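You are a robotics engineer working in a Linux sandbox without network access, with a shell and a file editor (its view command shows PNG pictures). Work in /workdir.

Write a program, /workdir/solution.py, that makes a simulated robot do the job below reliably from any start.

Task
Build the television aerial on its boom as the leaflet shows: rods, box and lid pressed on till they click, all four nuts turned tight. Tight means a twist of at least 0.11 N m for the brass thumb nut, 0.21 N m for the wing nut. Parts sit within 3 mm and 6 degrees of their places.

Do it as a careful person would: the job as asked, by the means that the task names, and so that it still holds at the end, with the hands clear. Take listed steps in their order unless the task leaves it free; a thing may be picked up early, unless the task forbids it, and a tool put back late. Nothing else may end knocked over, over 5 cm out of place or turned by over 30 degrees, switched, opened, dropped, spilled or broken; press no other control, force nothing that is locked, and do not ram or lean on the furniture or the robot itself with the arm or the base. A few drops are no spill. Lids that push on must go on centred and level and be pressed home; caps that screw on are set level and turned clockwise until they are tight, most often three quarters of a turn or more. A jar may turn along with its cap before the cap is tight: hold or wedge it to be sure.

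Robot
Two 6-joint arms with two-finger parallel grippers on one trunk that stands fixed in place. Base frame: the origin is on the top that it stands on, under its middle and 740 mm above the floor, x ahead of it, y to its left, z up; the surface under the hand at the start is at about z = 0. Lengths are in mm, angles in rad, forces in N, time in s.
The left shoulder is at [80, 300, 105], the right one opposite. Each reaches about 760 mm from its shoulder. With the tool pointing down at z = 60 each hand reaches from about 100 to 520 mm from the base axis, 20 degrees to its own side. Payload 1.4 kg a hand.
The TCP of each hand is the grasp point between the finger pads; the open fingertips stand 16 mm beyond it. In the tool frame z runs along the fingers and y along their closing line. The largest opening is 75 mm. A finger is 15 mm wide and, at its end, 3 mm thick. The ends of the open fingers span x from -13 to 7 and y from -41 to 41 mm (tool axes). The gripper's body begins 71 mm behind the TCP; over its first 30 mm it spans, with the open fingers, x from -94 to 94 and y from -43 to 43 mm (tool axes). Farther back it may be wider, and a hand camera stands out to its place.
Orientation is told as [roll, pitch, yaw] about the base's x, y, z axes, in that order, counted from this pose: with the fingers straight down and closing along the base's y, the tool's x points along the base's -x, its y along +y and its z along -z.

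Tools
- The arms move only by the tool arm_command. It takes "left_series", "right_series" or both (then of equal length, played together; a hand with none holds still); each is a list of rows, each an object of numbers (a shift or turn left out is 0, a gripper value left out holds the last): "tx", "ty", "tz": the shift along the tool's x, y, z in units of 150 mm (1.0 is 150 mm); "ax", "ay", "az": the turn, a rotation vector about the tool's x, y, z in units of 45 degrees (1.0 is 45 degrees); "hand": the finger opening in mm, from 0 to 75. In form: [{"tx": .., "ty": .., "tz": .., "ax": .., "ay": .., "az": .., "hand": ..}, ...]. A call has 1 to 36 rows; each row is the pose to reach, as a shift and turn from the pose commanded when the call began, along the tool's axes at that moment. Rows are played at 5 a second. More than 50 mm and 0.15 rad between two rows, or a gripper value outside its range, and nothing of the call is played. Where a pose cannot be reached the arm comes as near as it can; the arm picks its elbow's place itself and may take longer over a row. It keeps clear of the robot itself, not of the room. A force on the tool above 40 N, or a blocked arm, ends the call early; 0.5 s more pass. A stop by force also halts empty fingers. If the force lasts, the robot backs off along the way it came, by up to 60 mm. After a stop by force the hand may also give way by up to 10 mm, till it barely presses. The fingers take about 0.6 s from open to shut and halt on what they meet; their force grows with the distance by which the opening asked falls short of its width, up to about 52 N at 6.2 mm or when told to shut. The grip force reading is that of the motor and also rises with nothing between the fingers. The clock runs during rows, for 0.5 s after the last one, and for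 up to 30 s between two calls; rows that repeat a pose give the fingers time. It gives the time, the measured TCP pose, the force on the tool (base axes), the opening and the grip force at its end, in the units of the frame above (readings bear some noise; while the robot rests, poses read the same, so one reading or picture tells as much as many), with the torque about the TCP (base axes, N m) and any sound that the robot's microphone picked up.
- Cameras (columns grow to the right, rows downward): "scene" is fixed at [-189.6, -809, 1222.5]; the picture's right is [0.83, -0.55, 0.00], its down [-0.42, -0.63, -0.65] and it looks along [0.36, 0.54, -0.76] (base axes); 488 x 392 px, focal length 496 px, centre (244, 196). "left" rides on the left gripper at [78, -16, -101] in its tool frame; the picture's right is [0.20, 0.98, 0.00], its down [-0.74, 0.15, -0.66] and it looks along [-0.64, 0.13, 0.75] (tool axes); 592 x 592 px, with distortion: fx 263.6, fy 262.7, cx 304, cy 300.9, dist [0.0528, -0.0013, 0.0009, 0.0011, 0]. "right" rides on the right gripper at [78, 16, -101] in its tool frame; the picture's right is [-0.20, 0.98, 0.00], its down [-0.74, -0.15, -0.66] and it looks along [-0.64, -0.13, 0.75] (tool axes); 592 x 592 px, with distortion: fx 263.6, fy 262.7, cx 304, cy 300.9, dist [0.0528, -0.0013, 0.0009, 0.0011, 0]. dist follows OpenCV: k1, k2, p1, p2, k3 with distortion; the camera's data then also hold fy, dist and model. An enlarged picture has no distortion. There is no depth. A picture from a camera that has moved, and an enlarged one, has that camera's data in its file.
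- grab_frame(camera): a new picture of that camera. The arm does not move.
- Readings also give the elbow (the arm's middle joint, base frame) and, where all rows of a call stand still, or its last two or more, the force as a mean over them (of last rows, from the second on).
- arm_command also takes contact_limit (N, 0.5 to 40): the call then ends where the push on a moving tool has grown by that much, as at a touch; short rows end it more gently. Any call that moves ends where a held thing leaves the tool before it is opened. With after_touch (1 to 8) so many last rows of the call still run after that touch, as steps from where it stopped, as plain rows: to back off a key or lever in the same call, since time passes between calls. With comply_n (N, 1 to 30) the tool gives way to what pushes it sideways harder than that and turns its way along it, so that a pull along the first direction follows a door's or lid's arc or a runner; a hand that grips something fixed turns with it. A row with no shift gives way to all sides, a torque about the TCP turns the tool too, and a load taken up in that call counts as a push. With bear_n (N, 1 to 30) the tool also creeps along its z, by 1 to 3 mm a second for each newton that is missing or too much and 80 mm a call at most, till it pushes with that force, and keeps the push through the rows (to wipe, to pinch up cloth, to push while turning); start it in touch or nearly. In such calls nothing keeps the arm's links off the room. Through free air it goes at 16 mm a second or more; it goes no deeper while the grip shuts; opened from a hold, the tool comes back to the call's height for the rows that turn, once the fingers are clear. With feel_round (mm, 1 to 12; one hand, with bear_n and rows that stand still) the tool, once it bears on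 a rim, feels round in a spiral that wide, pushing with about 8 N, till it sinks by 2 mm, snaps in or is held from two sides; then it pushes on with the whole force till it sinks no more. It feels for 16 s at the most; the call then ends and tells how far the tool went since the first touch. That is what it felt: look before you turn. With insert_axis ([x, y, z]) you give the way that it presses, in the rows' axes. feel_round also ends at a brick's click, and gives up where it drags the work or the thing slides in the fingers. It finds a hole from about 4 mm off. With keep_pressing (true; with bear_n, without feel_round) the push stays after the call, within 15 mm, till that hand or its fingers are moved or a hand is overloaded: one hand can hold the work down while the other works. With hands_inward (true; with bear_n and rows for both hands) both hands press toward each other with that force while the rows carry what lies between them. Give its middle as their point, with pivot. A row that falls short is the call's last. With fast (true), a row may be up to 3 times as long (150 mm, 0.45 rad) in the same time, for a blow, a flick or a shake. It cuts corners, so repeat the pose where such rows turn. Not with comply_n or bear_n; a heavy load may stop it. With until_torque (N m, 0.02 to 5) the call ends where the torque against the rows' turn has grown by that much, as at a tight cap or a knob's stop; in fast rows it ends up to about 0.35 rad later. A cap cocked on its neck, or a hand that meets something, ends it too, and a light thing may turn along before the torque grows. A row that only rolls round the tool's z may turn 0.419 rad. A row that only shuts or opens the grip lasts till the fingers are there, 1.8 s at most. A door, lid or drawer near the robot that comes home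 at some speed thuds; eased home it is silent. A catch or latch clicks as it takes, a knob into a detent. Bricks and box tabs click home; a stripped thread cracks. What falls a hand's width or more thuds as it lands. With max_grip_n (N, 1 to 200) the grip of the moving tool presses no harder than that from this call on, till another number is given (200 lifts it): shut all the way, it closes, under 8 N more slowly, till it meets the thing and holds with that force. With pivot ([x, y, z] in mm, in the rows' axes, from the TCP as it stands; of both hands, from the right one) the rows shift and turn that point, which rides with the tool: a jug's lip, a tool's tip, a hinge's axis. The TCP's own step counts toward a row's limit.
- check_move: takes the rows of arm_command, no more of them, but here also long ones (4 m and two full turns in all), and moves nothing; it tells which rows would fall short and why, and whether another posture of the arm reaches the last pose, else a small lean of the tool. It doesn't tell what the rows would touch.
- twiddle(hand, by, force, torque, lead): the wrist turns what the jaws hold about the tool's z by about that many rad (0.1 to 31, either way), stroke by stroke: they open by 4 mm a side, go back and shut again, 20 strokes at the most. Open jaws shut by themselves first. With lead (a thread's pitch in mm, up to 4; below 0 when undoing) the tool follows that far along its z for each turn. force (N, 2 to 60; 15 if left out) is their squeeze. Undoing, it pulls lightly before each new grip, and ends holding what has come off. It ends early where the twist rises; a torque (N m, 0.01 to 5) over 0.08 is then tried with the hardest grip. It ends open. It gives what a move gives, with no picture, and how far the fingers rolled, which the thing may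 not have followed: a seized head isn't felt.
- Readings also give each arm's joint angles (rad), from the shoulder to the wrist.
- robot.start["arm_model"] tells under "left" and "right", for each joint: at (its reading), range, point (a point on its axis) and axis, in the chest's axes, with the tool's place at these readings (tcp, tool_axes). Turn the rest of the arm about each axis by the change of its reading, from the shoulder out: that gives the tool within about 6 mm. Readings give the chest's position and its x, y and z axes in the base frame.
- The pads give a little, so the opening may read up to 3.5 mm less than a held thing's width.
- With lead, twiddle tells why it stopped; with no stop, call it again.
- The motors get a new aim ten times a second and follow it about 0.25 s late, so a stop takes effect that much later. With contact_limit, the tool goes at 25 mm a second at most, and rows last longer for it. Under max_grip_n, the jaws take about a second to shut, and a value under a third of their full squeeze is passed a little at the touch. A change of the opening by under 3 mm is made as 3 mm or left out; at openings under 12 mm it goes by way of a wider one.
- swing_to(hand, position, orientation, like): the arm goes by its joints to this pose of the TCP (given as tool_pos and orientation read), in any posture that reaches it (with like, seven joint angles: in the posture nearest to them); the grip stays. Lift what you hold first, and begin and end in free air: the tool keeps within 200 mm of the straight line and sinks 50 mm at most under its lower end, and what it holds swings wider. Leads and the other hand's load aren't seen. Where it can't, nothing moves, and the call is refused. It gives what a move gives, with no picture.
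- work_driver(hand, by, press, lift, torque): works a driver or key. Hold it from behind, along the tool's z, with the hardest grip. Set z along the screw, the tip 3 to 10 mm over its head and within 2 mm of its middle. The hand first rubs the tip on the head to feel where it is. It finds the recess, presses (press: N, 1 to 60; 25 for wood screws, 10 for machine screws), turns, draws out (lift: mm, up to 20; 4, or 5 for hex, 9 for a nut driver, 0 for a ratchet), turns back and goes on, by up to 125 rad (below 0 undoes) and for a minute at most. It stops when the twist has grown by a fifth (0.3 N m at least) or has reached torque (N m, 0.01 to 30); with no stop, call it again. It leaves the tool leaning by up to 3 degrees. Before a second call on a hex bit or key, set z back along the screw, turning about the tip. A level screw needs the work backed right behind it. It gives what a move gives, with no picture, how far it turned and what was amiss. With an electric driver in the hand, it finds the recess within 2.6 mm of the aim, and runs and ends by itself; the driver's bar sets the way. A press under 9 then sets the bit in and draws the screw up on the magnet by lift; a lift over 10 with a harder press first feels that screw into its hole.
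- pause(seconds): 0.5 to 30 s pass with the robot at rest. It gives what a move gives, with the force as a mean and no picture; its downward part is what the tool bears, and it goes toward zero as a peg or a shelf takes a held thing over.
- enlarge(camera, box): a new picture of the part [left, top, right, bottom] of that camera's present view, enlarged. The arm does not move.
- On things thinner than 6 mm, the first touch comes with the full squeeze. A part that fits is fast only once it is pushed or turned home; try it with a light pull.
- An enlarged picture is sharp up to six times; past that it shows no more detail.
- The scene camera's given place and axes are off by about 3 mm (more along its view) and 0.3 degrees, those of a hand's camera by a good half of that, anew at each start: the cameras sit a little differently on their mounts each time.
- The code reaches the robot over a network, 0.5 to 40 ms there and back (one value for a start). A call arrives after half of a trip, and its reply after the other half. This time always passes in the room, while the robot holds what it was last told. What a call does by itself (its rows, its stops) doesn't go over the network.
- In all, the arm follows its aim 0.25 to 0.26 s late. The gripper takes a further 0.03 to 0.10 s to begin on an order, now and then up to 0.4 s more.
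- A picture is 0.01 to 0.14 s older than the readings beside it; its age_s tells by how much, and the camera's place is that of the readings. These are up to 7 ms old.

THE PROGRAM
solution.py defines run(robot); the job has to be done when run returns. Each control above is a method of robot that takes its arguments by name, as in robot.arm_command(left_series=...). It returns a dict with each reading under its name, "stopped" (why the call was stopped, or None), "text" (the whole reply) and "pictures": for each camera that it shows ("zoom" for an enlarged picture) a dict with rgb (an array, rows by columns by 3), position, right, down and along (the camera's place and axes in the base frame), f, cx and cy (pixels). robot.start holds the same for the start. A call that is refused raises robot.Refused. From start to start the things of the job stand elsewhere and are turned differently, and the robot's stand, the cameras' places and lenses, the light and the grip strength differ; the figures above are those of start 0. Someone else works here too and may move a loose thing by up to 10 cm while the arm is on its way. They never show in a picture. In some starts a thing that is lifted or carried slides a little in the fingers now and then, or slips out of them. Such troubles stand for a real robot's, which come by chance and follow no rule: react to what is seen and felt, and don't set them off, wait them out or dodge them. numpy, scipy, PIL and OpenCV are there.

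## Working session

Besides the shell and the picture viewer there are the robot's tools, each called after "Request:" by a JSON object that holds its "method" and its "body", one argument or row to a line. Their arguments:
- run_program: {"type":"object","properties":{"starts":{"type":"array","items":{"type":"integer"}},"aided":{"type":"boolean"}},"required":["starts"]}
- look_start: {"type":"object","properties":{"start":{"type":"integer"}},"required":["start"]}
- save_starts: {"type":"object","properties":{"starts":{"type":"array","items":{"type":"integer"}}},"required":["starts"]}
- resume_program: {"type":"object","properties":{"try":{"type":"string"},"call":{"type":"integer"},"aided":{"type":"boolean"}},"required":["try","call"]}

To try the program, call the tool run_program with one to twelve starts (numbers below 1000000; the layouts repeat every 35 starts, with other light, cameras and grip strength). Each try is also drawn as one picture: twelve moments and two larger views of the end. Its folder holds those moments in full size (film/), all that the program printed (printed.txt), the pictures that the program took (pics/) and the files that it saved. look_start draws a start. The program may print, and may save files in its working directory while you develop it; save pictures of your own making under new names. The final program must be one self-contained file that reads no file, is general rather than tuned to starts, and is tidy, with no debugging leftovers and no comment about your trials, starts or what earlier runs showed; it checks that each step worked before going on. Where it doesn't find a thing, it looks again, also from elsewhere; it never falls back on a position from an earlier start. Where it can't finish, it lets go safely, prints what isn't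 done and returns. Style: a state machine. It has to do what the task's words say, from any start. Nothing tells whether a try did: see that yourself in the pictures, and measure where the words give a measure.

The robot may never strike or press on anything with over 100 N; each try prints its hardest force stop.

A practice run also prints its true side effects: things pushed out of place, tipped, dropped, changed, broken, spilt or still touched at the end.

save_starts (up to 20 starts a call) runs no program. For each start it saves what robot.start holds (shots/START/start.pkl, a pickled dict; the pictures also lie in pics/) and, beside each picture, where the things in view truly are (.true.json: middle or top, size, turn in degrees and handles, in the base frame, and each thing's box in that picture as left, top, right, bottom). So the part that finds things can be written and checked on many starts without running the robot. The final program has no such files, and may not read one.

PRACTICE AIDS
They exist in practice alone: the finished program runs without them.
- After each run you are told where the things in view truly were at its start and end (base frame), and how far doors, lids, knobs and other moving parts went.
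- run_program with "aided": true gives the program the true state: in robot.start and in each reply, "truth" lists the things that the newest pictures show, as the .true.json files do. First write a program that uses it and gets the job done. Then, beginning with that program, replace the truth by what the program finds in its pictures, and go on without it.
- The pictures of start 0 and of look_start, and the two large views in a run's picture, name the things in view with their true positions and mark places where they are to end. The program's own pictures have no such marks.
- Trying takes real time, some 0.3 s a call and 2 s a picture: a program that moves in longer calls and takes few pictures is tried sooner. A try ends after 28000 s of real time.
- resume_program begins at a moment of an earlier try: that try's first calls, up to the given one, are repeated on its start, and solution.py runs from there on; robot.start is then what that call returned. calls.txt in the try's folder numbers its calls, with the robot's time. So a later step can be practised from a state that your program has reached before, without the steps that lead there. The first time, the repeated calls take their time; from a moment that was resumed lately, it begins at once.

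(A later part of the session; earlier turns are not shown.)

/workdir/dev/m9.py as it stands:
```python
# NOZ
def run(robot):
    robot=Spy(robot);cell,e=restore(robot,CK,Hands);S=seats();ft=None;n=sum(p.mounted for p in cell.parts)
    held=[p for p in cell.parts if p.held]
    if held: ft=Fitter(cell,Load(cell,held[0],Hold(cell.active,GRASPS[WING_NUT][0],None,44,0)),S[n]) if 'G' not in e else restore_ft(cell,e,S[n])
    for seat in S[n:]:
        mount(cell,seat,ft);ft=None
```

View /workdir/v/a.jpg

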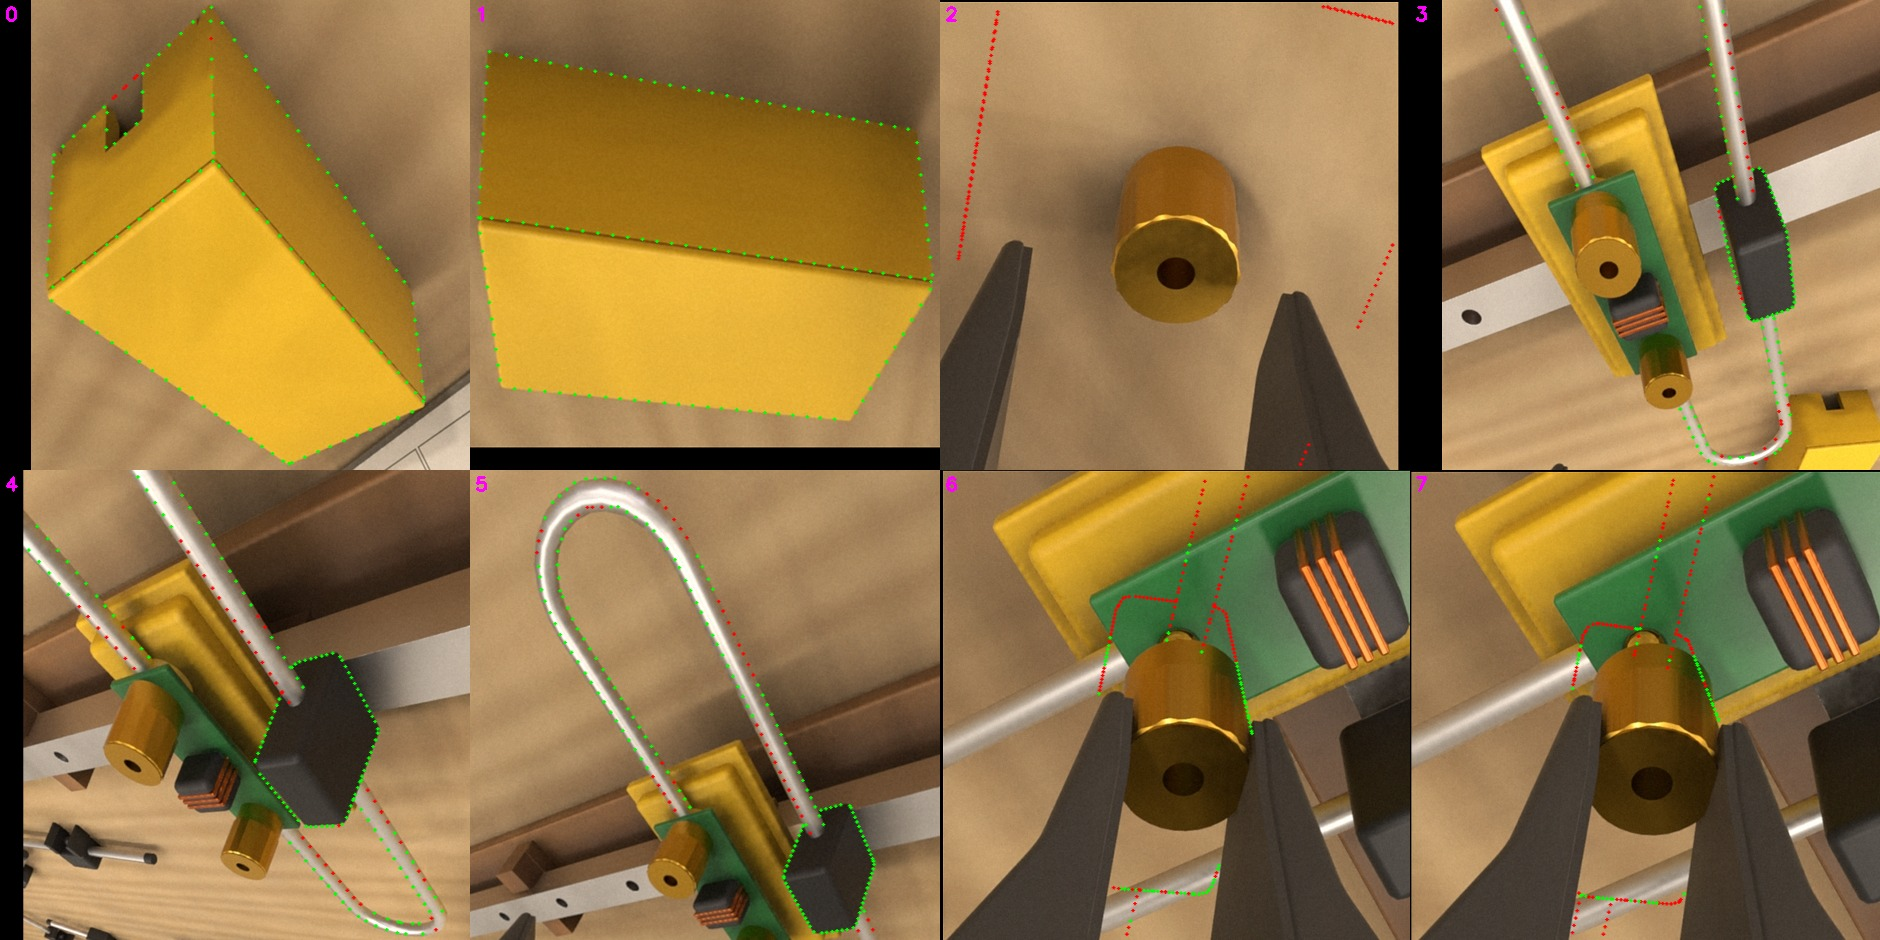

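```bash
cd /workdir; ls; wc -l src/*.py dev/dbg.py dev/m9.py; ls runs 2>/dev/null | tail -5
```

```text
dev
pics
runs
shots
solution.py
src
start0
summary.py
v
   215 src/a_geom.py
   149 src/b_shapes.py
   269 src/c_vision.py
   277 src/d_arm.py
   127 src/e_room.py
   139 src/f_calib.py
   198 src/g_parts.py
   218 src/h_cell.py
   308 src/i_grasp.py
   132 src/j_hands.py
   129 src/k_mount.py
    99 src/l_screw.py
   123 dev/dbg.py
     7 dev/m9.py
  2390 total
029_start0
030_start0
031_start0
032_start0
033_start0
```

```bash
cd /workdir; cat src/a_geom.py src/b_shapes.py
```

```text
import functools
import itertools
import math
from dataclasses import dataclass, field

import cv2
import numpy as np
from scipy.spatial import ConvexHull
from scipy.spatial.transform import Rotation

# ---------------------------------------------------------------------------
# Rigid motions (4 x 4 matrices, mm and rad)
# ---------------------------------------------------------------------------

X, Y, Z = np.eye(3)
DEG = math.pi / 180
DOWN = np.diag([-1.0, 1.0, -1.0])          # tool axes at orientation [0, 0, 0]


def norm(v):
    return math.sqrt(float(np.dot(v, v)))


def unit(v):
    return np.asarray(v, float) / max(norm(v), 1e-12)


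def cross(a, b):
    return np.array([a[1] * b[2] - a[2] * b[1], a[2] * b[0] - a[0] * b[2], a[0] * b[1] - a[1] * b[0]])


def rot(v):
    """Rotation matrix of a rotation vector."""
    return cv2.Rodrigues(np.array(v, float))[0]


def rotvec(R):
    return Rotation.from_matrix(R).as_rotvec()


def pose(p=(0, 0, 0), R=None):
    T = np.eye(4)
    T[:3, 3] = p
    if R is not None:
        T[:3, :3] = R
    return T


def shift(x, y, z):
    return pose((x, y, z))


def turn(axis, angle):
    return pose(R=rot(np.asarray(axis, float) * angle))


def inv(T):
    return pose(-T[:3, :3].T @ T[:3, 3], T[:3, :3].T)


def carry(T, P):
    return np.asarray(P, float) @ T[:3, :3].T + T[:3, 3]


def carry_all(poses, P):
    """The points, carried by each of a stack of poses."""
    return P @ poses[..., :3, :3].swapaxes(-1, -2) + poses[..., None, :3, 3]


def nudge(T, d):
    """T shifted by d[:3] and turned by d[3:] about its own origin, along the outer axes."""
    return pose(T[:3, 3] + d[:3], rot(d[3:]) @ T[:3, :3])


def gap(A, B):
    """The nudge that takes A to B."""
    return np.r_[B[:3, 3] - A[:3, 3], rotvec(B[:3, :3] @ A[:3, :3].T)]


def lever(arm):
    """Turns a nudge about one point into the same nudge about the point that lies arm beyond it."""
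    M = np.eye(6)
    M[:3, 3:] = np.cross(np.eye(3), arm).T
    return M


def apart(A, B):
    """Distance and angle between two poses."""
    d = gap(A, B)
    return norm(d[:3]), norm(d[3:])


def angle_between(a, b):
    return math.atan2(norm(cross(a, b)), float(np.dot(a, b)))


def wrap(a):
    return (a + math.pi) % (2 * math.pi) - math.pi


# ---------------------------------------------------------------------------
# Shapes: unions of convex pieces, with the edges that a camera can see
# ---------------------------------------------------------------------------

class Piece:
    """A convex solid.  An edge is a row of: two ends, two face normals, a crease flag."""

    def __init__(self, points, tone, along=None, creases=True):
        points = np.asarray(points, float)
        hull = ConvexHull(points)
        eq = hull.equations
        rows = []
        for i, (tri, beside) in enumerate(zip(hull.simplices, hull.neighbors)):
            for k, j in enumerate(beside):
                bend = eq[i, :3] @ eq[j, :3]
                a, b = points[np.delete(tri, k)]
                if j > i and bend < 0.99999 and (along is None or abs(unit(b - a) @ along) > 0.9):
                    rows.append(np.r_[a, b, eq[i, :3], eq[j, :3], creases and bend < 0.9])
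        self.edges, self.tone, self.weight = np.array(rows), tone, 1.0
        self.points, self.triangles = points[hull.vertices], points[hull.simplices]
        self.planes, self.volume = np.unique(eq.round(5), axis=0), hull.volume
        self.centre = (points.min(0) + points.max(0)) / 2
        self.radius = np.linalg.norm(points - self.centre, axis=1).max()


class Rim:
    """The edge round an opening in a flat face."""

    def __init__(self, corners, normal, weight=1.0):
        n = np.tile(unit(normal), (len(corners), 1))
        self.edges = np.c_[corners, np.roll(corners, 1, 0), n, n, np.ones(len(corners))]
        self.tone, self.weight, self.points = "hole", weight, None


def hole(centre, normal, radius, weight=1.5):
    return Rim(circle(centre, normal, radius, 16), normal, weight)


def circle(centre, normal, radius, n=20):
    normal = unit(normal)
    u = unit(cross(normal, X if abs(normal[0]) < 0.8 else Y))
    a = np.arange(n)[:, None] * 2 * math.pi / n
    return centre + radius * (1 + 3.3 / n ** 2) * (np.cos(a) * u + np.sin(a) * cross(normal, u))


def box(xs, ys, zs, tone, rounding=0.0):
    corners = np.array(list(itertools.product(sorted(xs), sorted(ys), sorted(zs))), float)
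    if not rounding:
        return Piece(corners, tone)
    out = np.sign(corners - corners.mean(0))
    ways = [unit(w) for w in itertools.product((0, 1), repeat=3) if any(w)]
    return Piece([c + rounding * s * (1.03 * w - 1) for c, s in zip(corners, out) for w in ways],
                 tone, creases=False)


def tube(a, b, radius, tone, ends=True, end_radius=None):
    a, b = np.array(a, float), np.array(b, float)
    points = np.r_[circle(a, b - a, radius), circle(b, b - a, end_radius or radius)]
    return Piece(points, tone, None if ends else unit(b - a))


def prism(outline, axis, span, tone):
    """A flat outline, given in the other two axes, drawn out along one axis."""
    return Piece([np.insert(np.array(p, float), axis, s) for p in outline for s in span], tone)


def weighted(weight, item):
    """The item, with its edges counting this much in a fit."""
    item.weight = weight
    return item


class Shape:
    def __init__(self, *items):
        self.pieces = [p for p in items if p.points is not None]
        self.edges = np.vstack([np.c_[p.edges, np.full(len(p.edges), p.weight)] for p in items])
        self.tones = np.concatenate([[p.tone] * len(p.edges) for p in items])
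        self.points = np.vstack([p.points for p in self.pieces])
        self.centres = np.array([p.centre for p in self.pieces])
        self.radii = np.array([p.radius for p in self.pieces])
        self.radius = np.linalg.norm(self.points, axis=1).max()

    def hides(self, P, eye, margin=-0.06):
        """Which of the points P lie behind or inside the shape, seen from the eye."""
        hidden = np.zeros(len(P), bool)
        ray = eye - P
        length = np.einsum("ij,ij->i", ray, ray)
        for piece in self.pieces:
            to = piece.centre - P
            t = np.clip(np.einsum("ij,ij->i", to, ray) / length, 0, 1)
            off = to - t[:, None] * ray
            near = np.flatnonzero(~hidden & (np.einsum("ij,ij->i", off, off) < (piece.radius + 1 + margin) ** 2))
            if len(near):
                height = P[near] @ piece.planes[:, :3].T + piece.planes[:, 3] - margin
                rate = ray[near] @ piece.planes[:, :3].T
                t = -height / np.where(np.abs(rate) < 1e-9, 1e-9, rate)
                enter = np.where(rate <= -1e-9, t, 0).max(1)
                hidden[near] = np.maximum(enter, 0) < np.where(rate > -1e-9, t, 1).min(1)
        return hidden

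    def skin(self, spacing):
        """Points spread over the surface, about this far apart."""
        points, triangles = [self.points], np.vstack([p.triangles for p in self.pieces])
        steps = 1 + (1.5 * np.linalg.norm(triangles - np.roll(triangles, 1, 1), axis=2).max(1) / spacing).astype(int)
        for n in np.unique(steps):
            i, j = np.triu_indices(n + 1)
            points.append((np.c_[i, j - i, n - j] / n @ triangles[steps == n]).reshape(-1, 3))
        points = np.vstack(points)
        return points[np.unique(np.floor(points / spacing) @ (1e6, 1e3, 1), return_index=True)[1]]

    def distance(self, P):
        """A lower bound of each point's distance from the shape (below 0 inside)."""
        return np.min([(P @ p.planes[:, :3].T + p.planes[:, 3]).max(1) for p in self.pieces], axis=0)


# ---------------------------------------------------------------------------
# The gripper, in the tool's frame
# ---------------------------------------------------------------------------

TIP = 15.0                                   # the fingertips, along the tool's z
CAMERA = {"left": pose((77.8, -16.1, -101.4), rot(np.array([-34.36, -27.96, 74.72]) * DEG)),
          "right": pose((77.8, 16.1, -101.4), rot(np.array([-29.5, -36.25, 96.8]) * DEG))}


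def finger_pieces(opening):
    pieces = []
    for s in (1, -1):
        def section(z, xs, ys):
            return [(x, s * (opening / 2 + y), z) for x in xs for y in ys]

        pieces += [Piece(section(14.8, (5.5, -5.1), (0, 2.7)) + section(7.3, (6.1,), (0, 4))
                         + section(1.2, (-17.3,), (0,)) + section(-12.1, (5.9, -29.3), (0.8, 7.3)),
                         "black", creases=False),
                   Piece(section(-11.1, (5.9, -28.6), (0.8, 6.9)) + section(-51.2, (5.7, -64.8), (3.2, 23.9)),
                         "black", creases=False)]
    return pieces


@functools.lru_cache(200)
def fingers(opening):
    """The two fingers, with only the edges that stand out against what lies behind them."""
    shape = Shape(*finger_pieces(opening))
    za, zb = shape.edges[:, 2], shape.edges[:, 5]
    keep = (np.abs(za - zb) > 0.01) | (za > 0)
    shape.edges, shape.tones = shape.edges[keep], shape.tones[keep]
    return shape


@functools.lru_cache(200)
def gripper(opening):
    """All of the hand that its camera can see."""
    half = opening / 2 + 26
    return Shape(*finger_pieces(opening), box((-95, 8), (-half, half), (-74, -63), "black"),
                 box((-90, 8), (-46, 46), (-92, -72), "black"), tube((-44, 0, -90), (-44, 0, -200), 31, "black"),
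                 *[box((-68, 7), (s * (opening / 2 + 3), s * half), (-64, -50), "black") for s in (1, -1)])


@functools.lru_cache(200)
def hand_points(opening):
    """Points on the fingers, and on the rest of the hand with its camera and wrist."""
    rest = Shape(*gripper(opening).pieces[4:], tube((-44, 0, -125), (78, 0, -104), 8, "black"),
                 box((63, 93), (-31, 31), (-116, -86), "black"), box((-120, -10), (-35, 35), (-200, -135), "black"))
    return fingers(opening).skin(4), rest.skin(14)


# ---------------------------------------------------------------------------
# The boom and the parts.  The boom's frame lies on the table under its middle, with y toward the
# clamp studs; each part's frame has the same axes once the part is in its place.
# ---------------------------------------------------------------------------

BOOM_TOP, STUD_TOP = 31.0, 75.0
STUDS = (261.5, 209.5)
REFLECTOR_HOLE, BOX_HOLE = 169.8, 91.0
ROD_HOLES = tuple(39.2 - 42.85 * k for k in range(8))
TERMINALS = (22.0, -22.0)
GLEAM = 1.5                                  # radius of the part of a bright tube that stands out against the wood


def boom_items(slender=0.5):
    """The boom in its cradle; the long edges, which tell nothing along the boom, count for less."""
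    items = [weighted(slender, box((-7.5, 7.5), (-277.5, 277.5), (16, BOOM_TOP), "metal")),
             weighted(0.6 * slender, box((-23.6, 23.6), (-288, 288), (0, 7.4), "wood"))]
    for s in (1, -1):
        items.append(box((-14.6, 14.6), (s * 277.5, s * 287.3), (6, 25.5), "wood"))
        items += [box((s * 7.8, s * 19.8), (y - 6, y + 6), (6, 27.8), "wood") for y in (235.6, -25.1, -239.2)]
    for y in STUDS:
        items += [tube((0, y, 30), (0, y, 74), 2.7, "metal", ends=False),
                  tube((0, y, 74), (0, y, STUD_TOP), 2.7, "metal", end_radius=1.7)]
    return items + [hole((0, y, BOOM_TOP), Z, 2.2, 4) for y in (REFLECTOR_HOLE, BOX_HOLE, *ROD_HOLES)]


def clip(half, tone):
    """The two legs that go astride the boom, and the peg between them."""
    legs = [prism([(s * 7.8, 0), (s * 12, 0), (s * 12, -11), (s * 9.3, -11), (s * 7.8, -8)], 1, (-half, half), tone)
            for s in (1, -1)]
    return [*legs, tube((0, 0, 1), (0, 0, -4.9), 2.4, tone, ends=False), tube((0, 0, -4.9), (0, 0, -6), 2.4, tone, end_radius=1.2)]


def rod_shape(half, tone):
    items = [box((-12, 12), (-8, 8), (0, 16), tone, 1.9), *clip(8, tone)]
    for s in (1, -1):
        items += [weighted(0.3, tube((s * 11, 0, 5), (s * (half - 2.8), 0, 5), GLEAM, "metal", ends=False)),
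                  weighted(1.5, tube((s * (half - 2.8), 0, 5), (s * (half + 2.8), 0, 5), 3.05, tone))]
    return Shape(*items)


def block_shape():
    items = []
    for s in (1, -1):
        items += [tube((0, s * 26, 0), (0, s * 26, 22), 10, "black"), hole((0, s * 26, 22), Z, 3.4),
                  prism([(0, 0), (s * 21, 0), (s * 21, 20), (s * 14, 20), (0, 7)], 0, (-9, 9), "black")]
    return Shape(*items)


def strap_shape():
    items = [prism([(-8, 16), (8, 16), (6.5, 12), (-6.5, 12)], 0, (-9, 9), "steel")]
    for s in (1, -1):
        items += [tube((0, s * 26, 0), (0, s * 26, 4), 10, "steel"), hole((0, s * 26, 4), Z, 3.4),
                  prism([(s * 8, 16), (s * 6.5, 12), (s * 17, 0.3), (s * 19, 4)], 0, (-9, 9), "steel")]
    return Shape(*items)


def wing_nut_shape():
    wings = [prism([(s * 4.5, 2.5), (s * 15, 13), (s * 15, 22), (s * 9, 22), (s * 4.7, 11)], 1, (-1.5, 1.5), "steel")
             for s in (1, -1)]
    return Shape(tube((0, 0, 0), (0, 0, 9), 6, "steel"), hole((0, 0, 0), -Z, 4), hole((0, 0, 9), Z, 3), *wings)


def thumb_nut_shape():
    return Shape(tube((0, 0, 0), (0, 0, 17), 7, "brass"), hole((0, 0, 17), Z, 2.05), hole((0, 0, 0), -Z, 3))


def base_shape():
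    items = [box((-38.4, 38.4), (-21.3, 21.3), (0, 3), "yellow", 0.7), box((-34.8, 34.8), (-17.8, 17.8), (0.5, 9), "yellow", 2)]
    for x in TERMINALS:
        items += [tube((x, 0, 8), (x, 0, 26), 1.8, "brass", ends=False), tube((x, 0, 26), (x, 0, 27), 1.8, "brass", end_radius=1.1)]
    return Shape(*items, *clip(15, "yellow"))


def dipole_shape():
    items = [box((-11.8, 11.8), (-6.9, 6.9), (0, 28), "black", 1.8)]
    for s in (1, -1):
        bend = [(s * (82.5 + 17.7 * math.sin(a)), 17.7 * (math.cos(a) - 1), 11.5) for a in np.linspace(0, math.pi, 8)]
        path = [(s * 11, 0, 11.5), *bend, (s * 28, -35.4, 11.5)]
        items += [weighted(0.3, tube(a, b, GLEAM, "metal", ends=False)) for a, b in zip(path, path[1:])]
        items += [tube((s * 22, -35.4, 8.6), (s * 22, -35.4, 13.4), 6.8, "metal"), hole((s * 22, -35.4, 13.4), Z, 2.1)]
    return Shape(*items)


def board_shape():
    return Shape(box((-29, 29), (-11, 11), (0, 1.6), "green"), box((-6, 6), (-7.2, 7.2), (0.6, 13), "black", 2.8),
                 *[hole((x, 0, 1.6), Z, 2.5) for x in TERMINALS])


def lid_shape():
    mouth = np.array([(x, y, 0) for x, y in ((-36, -19), (36, -19), (36, 19), (-36, 19))])
    return Shape(box((-38.5, 38.5), (-21.5, 21.5), (0, 35), "yellow"), Rim(mouth, -Z))


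BOOM = Shape(*boom_items())
STEP = Shape(box((-15, 65), (315, 377), (0, 6), "wood"), box((-15, 65), (315, 338), (5, 14), "wood"))
LEAFLET = Shape(prism([(0, 0), (3, 0), (145, 265), (142, 265)], 1, (-212, 212), "white"))
```

```bash
cd /workdir; cat src/c_vision.py
```

```text
# ---------------------------------------------------------------------------
# Pictures, and fitting a shape's edges to them
# ---------------------------------------------------------------------------

class View:
    """One picture, with its lens and the pose of its camera in the base frame."""

    def __init__(self, picture):
        self.rgb = np.asarray(picture["rgb"], np.uint8)
        self.size = np.array(self.rgb.shape[1::-1])
        self.f = np.array([picture["f"], picture.get("fy", picture["f"])])
        self.centre = np.array([picture["cx"], picture["cy"]]) - 0.5
        self.dist = np.array(picture.get("dist", np.zeros(5)), float)
        axes = np.array([picture["right"], picture["down"], picture["along"]]).T
        self.pose = pose(picture["position"], Rotation.from_matrix(axes).as_matrix())
        smooth = np.log(cv2.GaussianBlur(self.rgb.astype(np.float32), (0, 0), 0.9) + 14)
        self.colour = cv2.transform(smooth, np.float32([[.3, .5, .2], [1, -1, 0], [.5, .5, -1]]))

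    def pixels(self, C):
        """Pixels of points given in the camera's frame."""
        k1, k2, p1, p2, _ = self.dist
        depth = np.maximum(C[..., 2], 1.0)
        x, y = C[..., 0] / depth, C[..., 1] / depth
        r2 = np.minimum(x * x + y * y, 6.0)
        k = 1 + r2 * (k1 + k2 * r2)
        return np.stack([x * k + 2 * p1 * x * y + p2 * (r2 + 2 * x * x),
                         y * k + 2 * p2 * x * y + p1 * (r2 + 2 * y * y)], -1) * self.f + self.centre

    def project(self, P):
        return self.pixels(carry(inv(self.pose), P))

    def rays(self, uv):
        """Directions in the base frame of the given pixels."""
        uv = np.asarray(uv, float)
        C = np.concatenate([(uv - self.centre) / self.f, np.ones(uv.shape[:-1] + (1,))], -1)
        for _ in range(8):
            C[..., :2] += 0.85 * (uv - self.pixels(C)) / self.f
        return C @ self.pose[:3, :3].T

    def inside(self, uv, border=0):
        return np.all((uv >= border) & (uv <= self.size - 1 - border), axis=-1)

    @functools.lru_cache(8)
    def padded_field(self, shrink):
        return np.pad(self.edge_field(shrink), ((32, 33), (32, 33), (0, 0)))

    @functools.lru_cache(2)
    def edge_field(self, shrink):
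        """Cosine and sine of twice the gradient's angle, faded out where there is no clear edge."""
        small = cv2.resize(self.colour, None, fx=shrink, fy=shrink, interpolation=cv2.INTER_AREA)
        gx, gy = cv2.Sobel(small, cv2.CV_32F, 1, 0) / 8, cv2.Sobel(small, cv2.CV_32F, 0, 1) / 8
        xx, xy, yy = (gx * gx).sum(2), (gx * gy).sum(2), (gy * gy).sum(2)
        return cv2.GaussianBlur(np.dstack([xx - yy, 2 * xy]) / (xx + yy + 0.03 ** 2)[..., None], (0, 0), 0.8)

    def sharpness(self):
        return np.linalg.norm(np.hypot(cv2.Sobel(self.colour, -1, 1, 0), cv2.Sobel(self.colour, -1, 0, 1)), axis=2) / 8

    def ground(self, uv, z):
        """Where the lines of sight of these pixels come down to a height."""
        rays = self.rays(uv)
        return self.pose[:3, 3] + rays * ((z - self.pose[2, 3]) / np.minimum(rays[..., 2:], -0.05))

    def cover(self, solids):
        """Which pixels show any of these convex solids."""
        mask = np.zeros(self.size[::-1], np.uint8)
        for points in solids:
            C = carry(inv(self.pose), points)
            if len(C) <= 8:
                C = np.linspace(C[:, None], C[None], 12).reshape(-1, 3)
            C = C[C[:, 2] > np.maximum(0.4 * np.hypot(C[:, 0], C[:, 1]), 15)]
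            if len(C):
                cv2.fillConvexPoly(mask, cv2.convexHull(np.rint(self.pixels(C) * 4).astype(np.int32)), 1, shift=2)
        return mask

    def read(self, uv, image=None):
        uv = np.ascontiguousarray(uv, np.float32)
        flat = cv2.remap(self.colour if image is None else image, uv.reshape(len(uv), -1, 2), None,
                         cv2.INTER_LINEAR, borderMode=cv2.BORDER_REPLICATE)
        return flat.reshape(uv.shape[:-1] + (-1,))


@dataclass
class Outline:
    """Points on the visible edges of a shape, with their directions, in the shape's frame."""
    points: np.ndarray
    ways: np.ndarray
    tones: np.ndarray
    inward: np.ndarray


def outline(shape, T, view, blockers=(), count=300):
    """Sample the edges that the view shows of the shape at pose T, save those behind blockers."""
    eye = carry(inv(T), view.pose[:3, 3])
    a, b, n1, n2 = (shape.edges[:, i:i + 3] for i in (0, 3, 6, 9))
    front1, front2 = (np.einsum("ij,ij->i", n, eye - a) / np.linalg.norm(eye - a, axis=1) for n in (n1, n2))
    rim = (front1 > 0) != (front2 > 0)
    shown = np.flatnonzero(rim | ((np.minimum(front1, front2) > 0.05) & (shape.edges[:, 12] > 0)))
    to_camera = inv(view.pose) @ T
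    a, b = a[shown], b[shown]
    span = np.linalg.norm(np.cross(b - a, (a + b) / 2 - eye), axis=1) / np.linalg.norm((a + b) / 2 - eye, axis=1)
    span *= shape.edges[shown, 13]
    ends = np.cumsum(span + 1e-9)
    at = (np.arange(8 * count) + 0.5) * ends[-1] / (8 * count)
    k = np.searchsorted(ends, at)
    P = b[k] + (a[k] - b[k]) * ((ends[k] - at) / (span[k] + 1e-9))[:, None]
    C = carry(to_camera, P)
    keep = np.flatnonzero((C[:, 2] > 25) & view.inside(view.pixels(C), 5))
    if len(keep):
        weight = np.cumsum(1 / C[keep, 2])
        keep = keep[np.unique(np.searchsorted(weight, (np.arange(count) + 0.5) * weight[-1] / count))]
        keep = keep[~shape.hides(P[keep], eye)]
    for other, place in blockers:
        M = inv(place) @ T
        keep = keep[~other.hides(carry(M, P[keep]), carry(M, eye), 0.5)]
    k = k[keep]
    ways = (b - a)[k] / np.linalg.norm((b - a)[k], axis=1, keepdims=True)
    return Outline(P[keep], ways, shape.tones[shown[k]], -(n1 + n2)[shown[k]] * rim[shown[k], None])


def trace(line, T, view):
    """Pixels and unit normals of an outline at pose T, and the pixels to a millimetre."""
    M = inv(view.pose) @ T
    C = carry(M, line.points)
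    uv = view.pixels(C)
    way = view.pixels(C + 0.2 * line.ways @ M[:3, :3].T) - uv
    way /= np.linalg.norm(way, axis=1, keepdims=True) + 1e-12
    return uv, np.c_[-way[:, 1], way[:, 0]], view.f[0] / C[:, 2]


def contrast(view, uv, normal, reach):
    """Offsets along each normal, and the strength of the edge at each of them."""
    offsets = np.arange(-reach - 1, reach + 2.0)
    spots = uv[:, None] + offsets[None, :, None] * normal[:, None]
    side = 1.5 * np.c_[normal[:, 1], -normal[:, 0]][:, None]
    profile = (view.read(spots - side) + view.read(spots) + view.read(spots + side)) / 3
    return offsets[1:-1], np.linalg.norm(profile[:, 2:] - profile[:, :-2], axis=2) / 2


def edge_offsets(view, uv, normal, spread):
    """Offset (px) of the likeliest edge near each point, and how clear that edge is (0 to 1)."""
    offsets, strength = contrast(view, uv, normal, int(min(3 * spread.max() + 2, 60)))
    mid = strength[:, 1:-1]
    clear = mid ** 2 / (mid ** 2 + 0.03 ** 2) * ((mid >= strength[:, :-2]) & (mid > strength[:, 2:]))
    best = np.argmax(clear * mid ** 0.4 * np.exp(-0.5 * (offsets[1:-1] / spread[:, None]) ** 2), axis=1)
    i = np.arange(len(uv))
    low, top, high = strength[i, best], strength[i, best + 1], strength[i, best + 2]
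    fine = np.clip(0.5 * (high - low) / np.maximum(2 * top - low - high, 1e-6), -0.5, 0.5)
    return offsets[best + 1] + fine, clear[i, best]


def slopes(line, T, view, normal):
    """How far each outline point moves along its normal (px) for a nudge of the pose."""
    arm = line.points @ T[:3, :3].T
    C = carry(inv(view.pose), arm + T[:3, 3])
    uv = view.pixels(C)
    g = np.stack([np.einsum("ij,ij->i", view.pixels(C + 0.1 * e) - uv, normal) for e in view.pose[:3, :3]], 1) / 0.1
    return np.c_[g, np.cross(arm, g)]


@dataclass
class Fit:
    pose: np.ndarray
    score: float            # share of the outline that lies on clear edges
    seen: int               # number of outline points
    info: np.ndarray        # information matrix of a nudge, from the pictures alone


def trust(shift_mm, turn_deg, axes=np.eye(3)):
    """Information matrix of a nudge with these standard deviations along the given axes."""
    sigma = np.r_[np.broadcast_to(shift_mm, 3), np.broadcast_to(turn_deg, 3) * DEG]
    both = np.kron(np.eye(2), axes)
    return both @ np.diag(sigma ** -2.0) @ both.T


def fit(shape, start, views, prior, blockers=(), spreads=(1.5, 1.0, 0.6, 0.35, 0.2, 0.2), expected=None, count=300):
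    """Move the shape from its start pose until its edges lie on those of the views.

    The spreads (mm) tell how far an edge is sought in each round; the prior ties the result to the
    expected pose."""
    T, expected = start, start if expected is None else expected
    result = Fit(T, 0.0, 0, np.zeros((6, 6)))
    for i, spread in enumerate(spreads):
        if i % 2 == 0:
            lines = [(view, outline(shape, T, view, blockers, count)) for view in views]
        rows = []
        for view, line in lines:
            if len(line.points) > 3:
                uv, normal, scale = trace(line, T, view)
                width = np.hypot(spread * scale, 0.7)
                offset, clear = edge_offsets(view, uv, normal, width)
                sigma = np.hypot(0.06 * scale, 0.25) * math.sqrt(count / 25)
                rows.append(np.c_[slopes(line, T, view, normal), offset, clear, width, sigma])
        if not rows:
            break
        rows = np.vstack(rows)
        J, (offset, clear, width, sigma) = rows[:, :6], rows[:, 6:].T
        d = np.zeros(6)
        for tight in (2.0, 1.3, 1.0, 0.8):
            good = clear / (1 + ((offset - J @ d) / (tight * width)) ** 2) ** 2
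            info = (J.T * (good / sigma ** 2)) @ J
            d = np.linalg.solve(info + prior, J.T @ (good * offset / sigma ** 2) + prior @ gap(T, expected))
        T = nudge(T, d)
        result = Fit(T, float(np.mean(clear * (np.abs(offset - J @ d) < 1.2 * width))), len(rows), info)
    return result


def match(line, poses, view, spread):
    """For each pose, the share of the outline that lies on edges, give or take spread (mm)."""
    M = inv(view.pose) @ np.array(poses)
    C = np.einsum("kij,nj->kni", M[:, :3, :3], line.points) + M[:, None, :3, 3]
    uv = view.pixels(C)
    way = view.pixels(C + 0.2 * np.einsum("kij,nj->kni", M[:, :3, :3], line.ways)) - uv
    way /= np.linalg.norm(way, axis=2, keepdims=True) + 1e-12
    shrink = min(1.0, 1.5 * np.median(C[..., 2]) / (spread * view.f[0]))
    across = view.read((uv + 0.5) * shrink - 0.5, view.edge_field(shrink))
    return np.mean((way[..., 1] ** 2 - way[..., 0] ** 2) * across[..., 0] - 2 * way[..., 0] * way[..., 1] * across[..., 1], 1)


def sweep(line, T, view, reach, grain):
    """Shift an outline across the view, by up to reach mm in steps of about grain mm, to where it matches best.

    Returns the score, and the pose with its pixel before and after the shift."""
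    uv, normal, scales = trace(line, T, view)
    scale, inside = np.median(scales), view.inside(uv)
    shrink = min(1.0, 1.25 ** -round(math.log(grain * scale, 1.25)))
    n = min(int(reach * scale * shrink) + 1, 30)
    windows = np.lib.stride_tricks.sliding_window_view(view.padded_field(shrink), (2 * n + 1, 2 * n + 1), (0, 1))
    u, v = np.rint((uv[inside] + 0.5) * shrink - 0.5).astype(int).T + 32 - n
    turns = np.c_[normal[:, 0] ** 2 - normal[:, 1] ** 2, 2 * normal[:, 0] * normal[:, 1]][inside].astype(np.float32)
    dy, dx = np.mgrid[-n:n + 1, -n:n + 1]
    score = np.tensordot(turns, windows[v, u], 2) / len(uv) * (1 - 0.1 * (dx ** 2 + dy ** 2) / n ** 2)
    best, middle = np.argmax(score), uv.mean(0)
    return score.flat[best], (T, middle, middle + np.array([dx.flat[best], dy.flat[best]]) / shrink)


def swung(view, T, was, now):
    """The pose, swung about the camera so that what showed at one pixel shows at another."""
    eye, (was, now) = view.pose[:3, 3], view.rays([was, now])
    return pose(eye, rot(cross(unit(was), unit(now)))) @ pose(-eye) @ T


def slide(shape, starts, view, reach, blockers=(), count=160, keep=3):
    """The poses at which the shape matches best, when shifted across the view by up to reach mm from each start."""
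    lines = [(outline(shape, T, view, blockers, count), T) for T in starts]
    found = [sweep(line, T, view, reach, reach / 24) for line, T in lines if len(line.points) >= 10]
    return [swung(view, *shifted) for _, shifted in sorted(found, key=lambda item: -item[0])[:keep]]


def seek(shape, expected, view, covariance, blockers=(), count=400):
    """Fit a shape whose pose is known within this covariance, from the likeliest of many starts."""
    line = outline(shape, expected, view, blockers, 200)
    if len(line.points) < 10:
        return Fit(expected, 0.0, 0, np.zeros((6, 6)))
    middle = carry(expected, line.points.mean(0))
    to_middle, ray = lever(middle - expected[:3, 3]), unit(middle - view.pose[:3, 3])
    there = to_middle @ covariance @ to_middle.T
    across = np.eye(3) - np.outer(ray, ray)
    reach = 1.7 * math.sqrt(np.linalg.eigvalsh(across @ there[:3, :3] @ across)[-1])
    spin, step = 1.5 * math.sqrt(ray @ there[3:, 3:] @ ray), 1.5 / line.points.std(0).max()
    turned = [pose(middle) @ turn(ray, k * step) @ pose(-middle) @ expected
              for k in range(-int(spin / step), int(spin / step) + 1)]
    starts = [expected] + slide(shape, turned, view, max(reach, 1.5), blockers)
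    first = min(max(reach / 3, 1.0), 4.0)
    fits = [fit(shape, T, [view], np.linalg.inv(covariance), blockers, np.geomspace(first, 0.25, 8), expected, count)
            for T in starts]
    return max(fits, key=lambda found: found.score)
```

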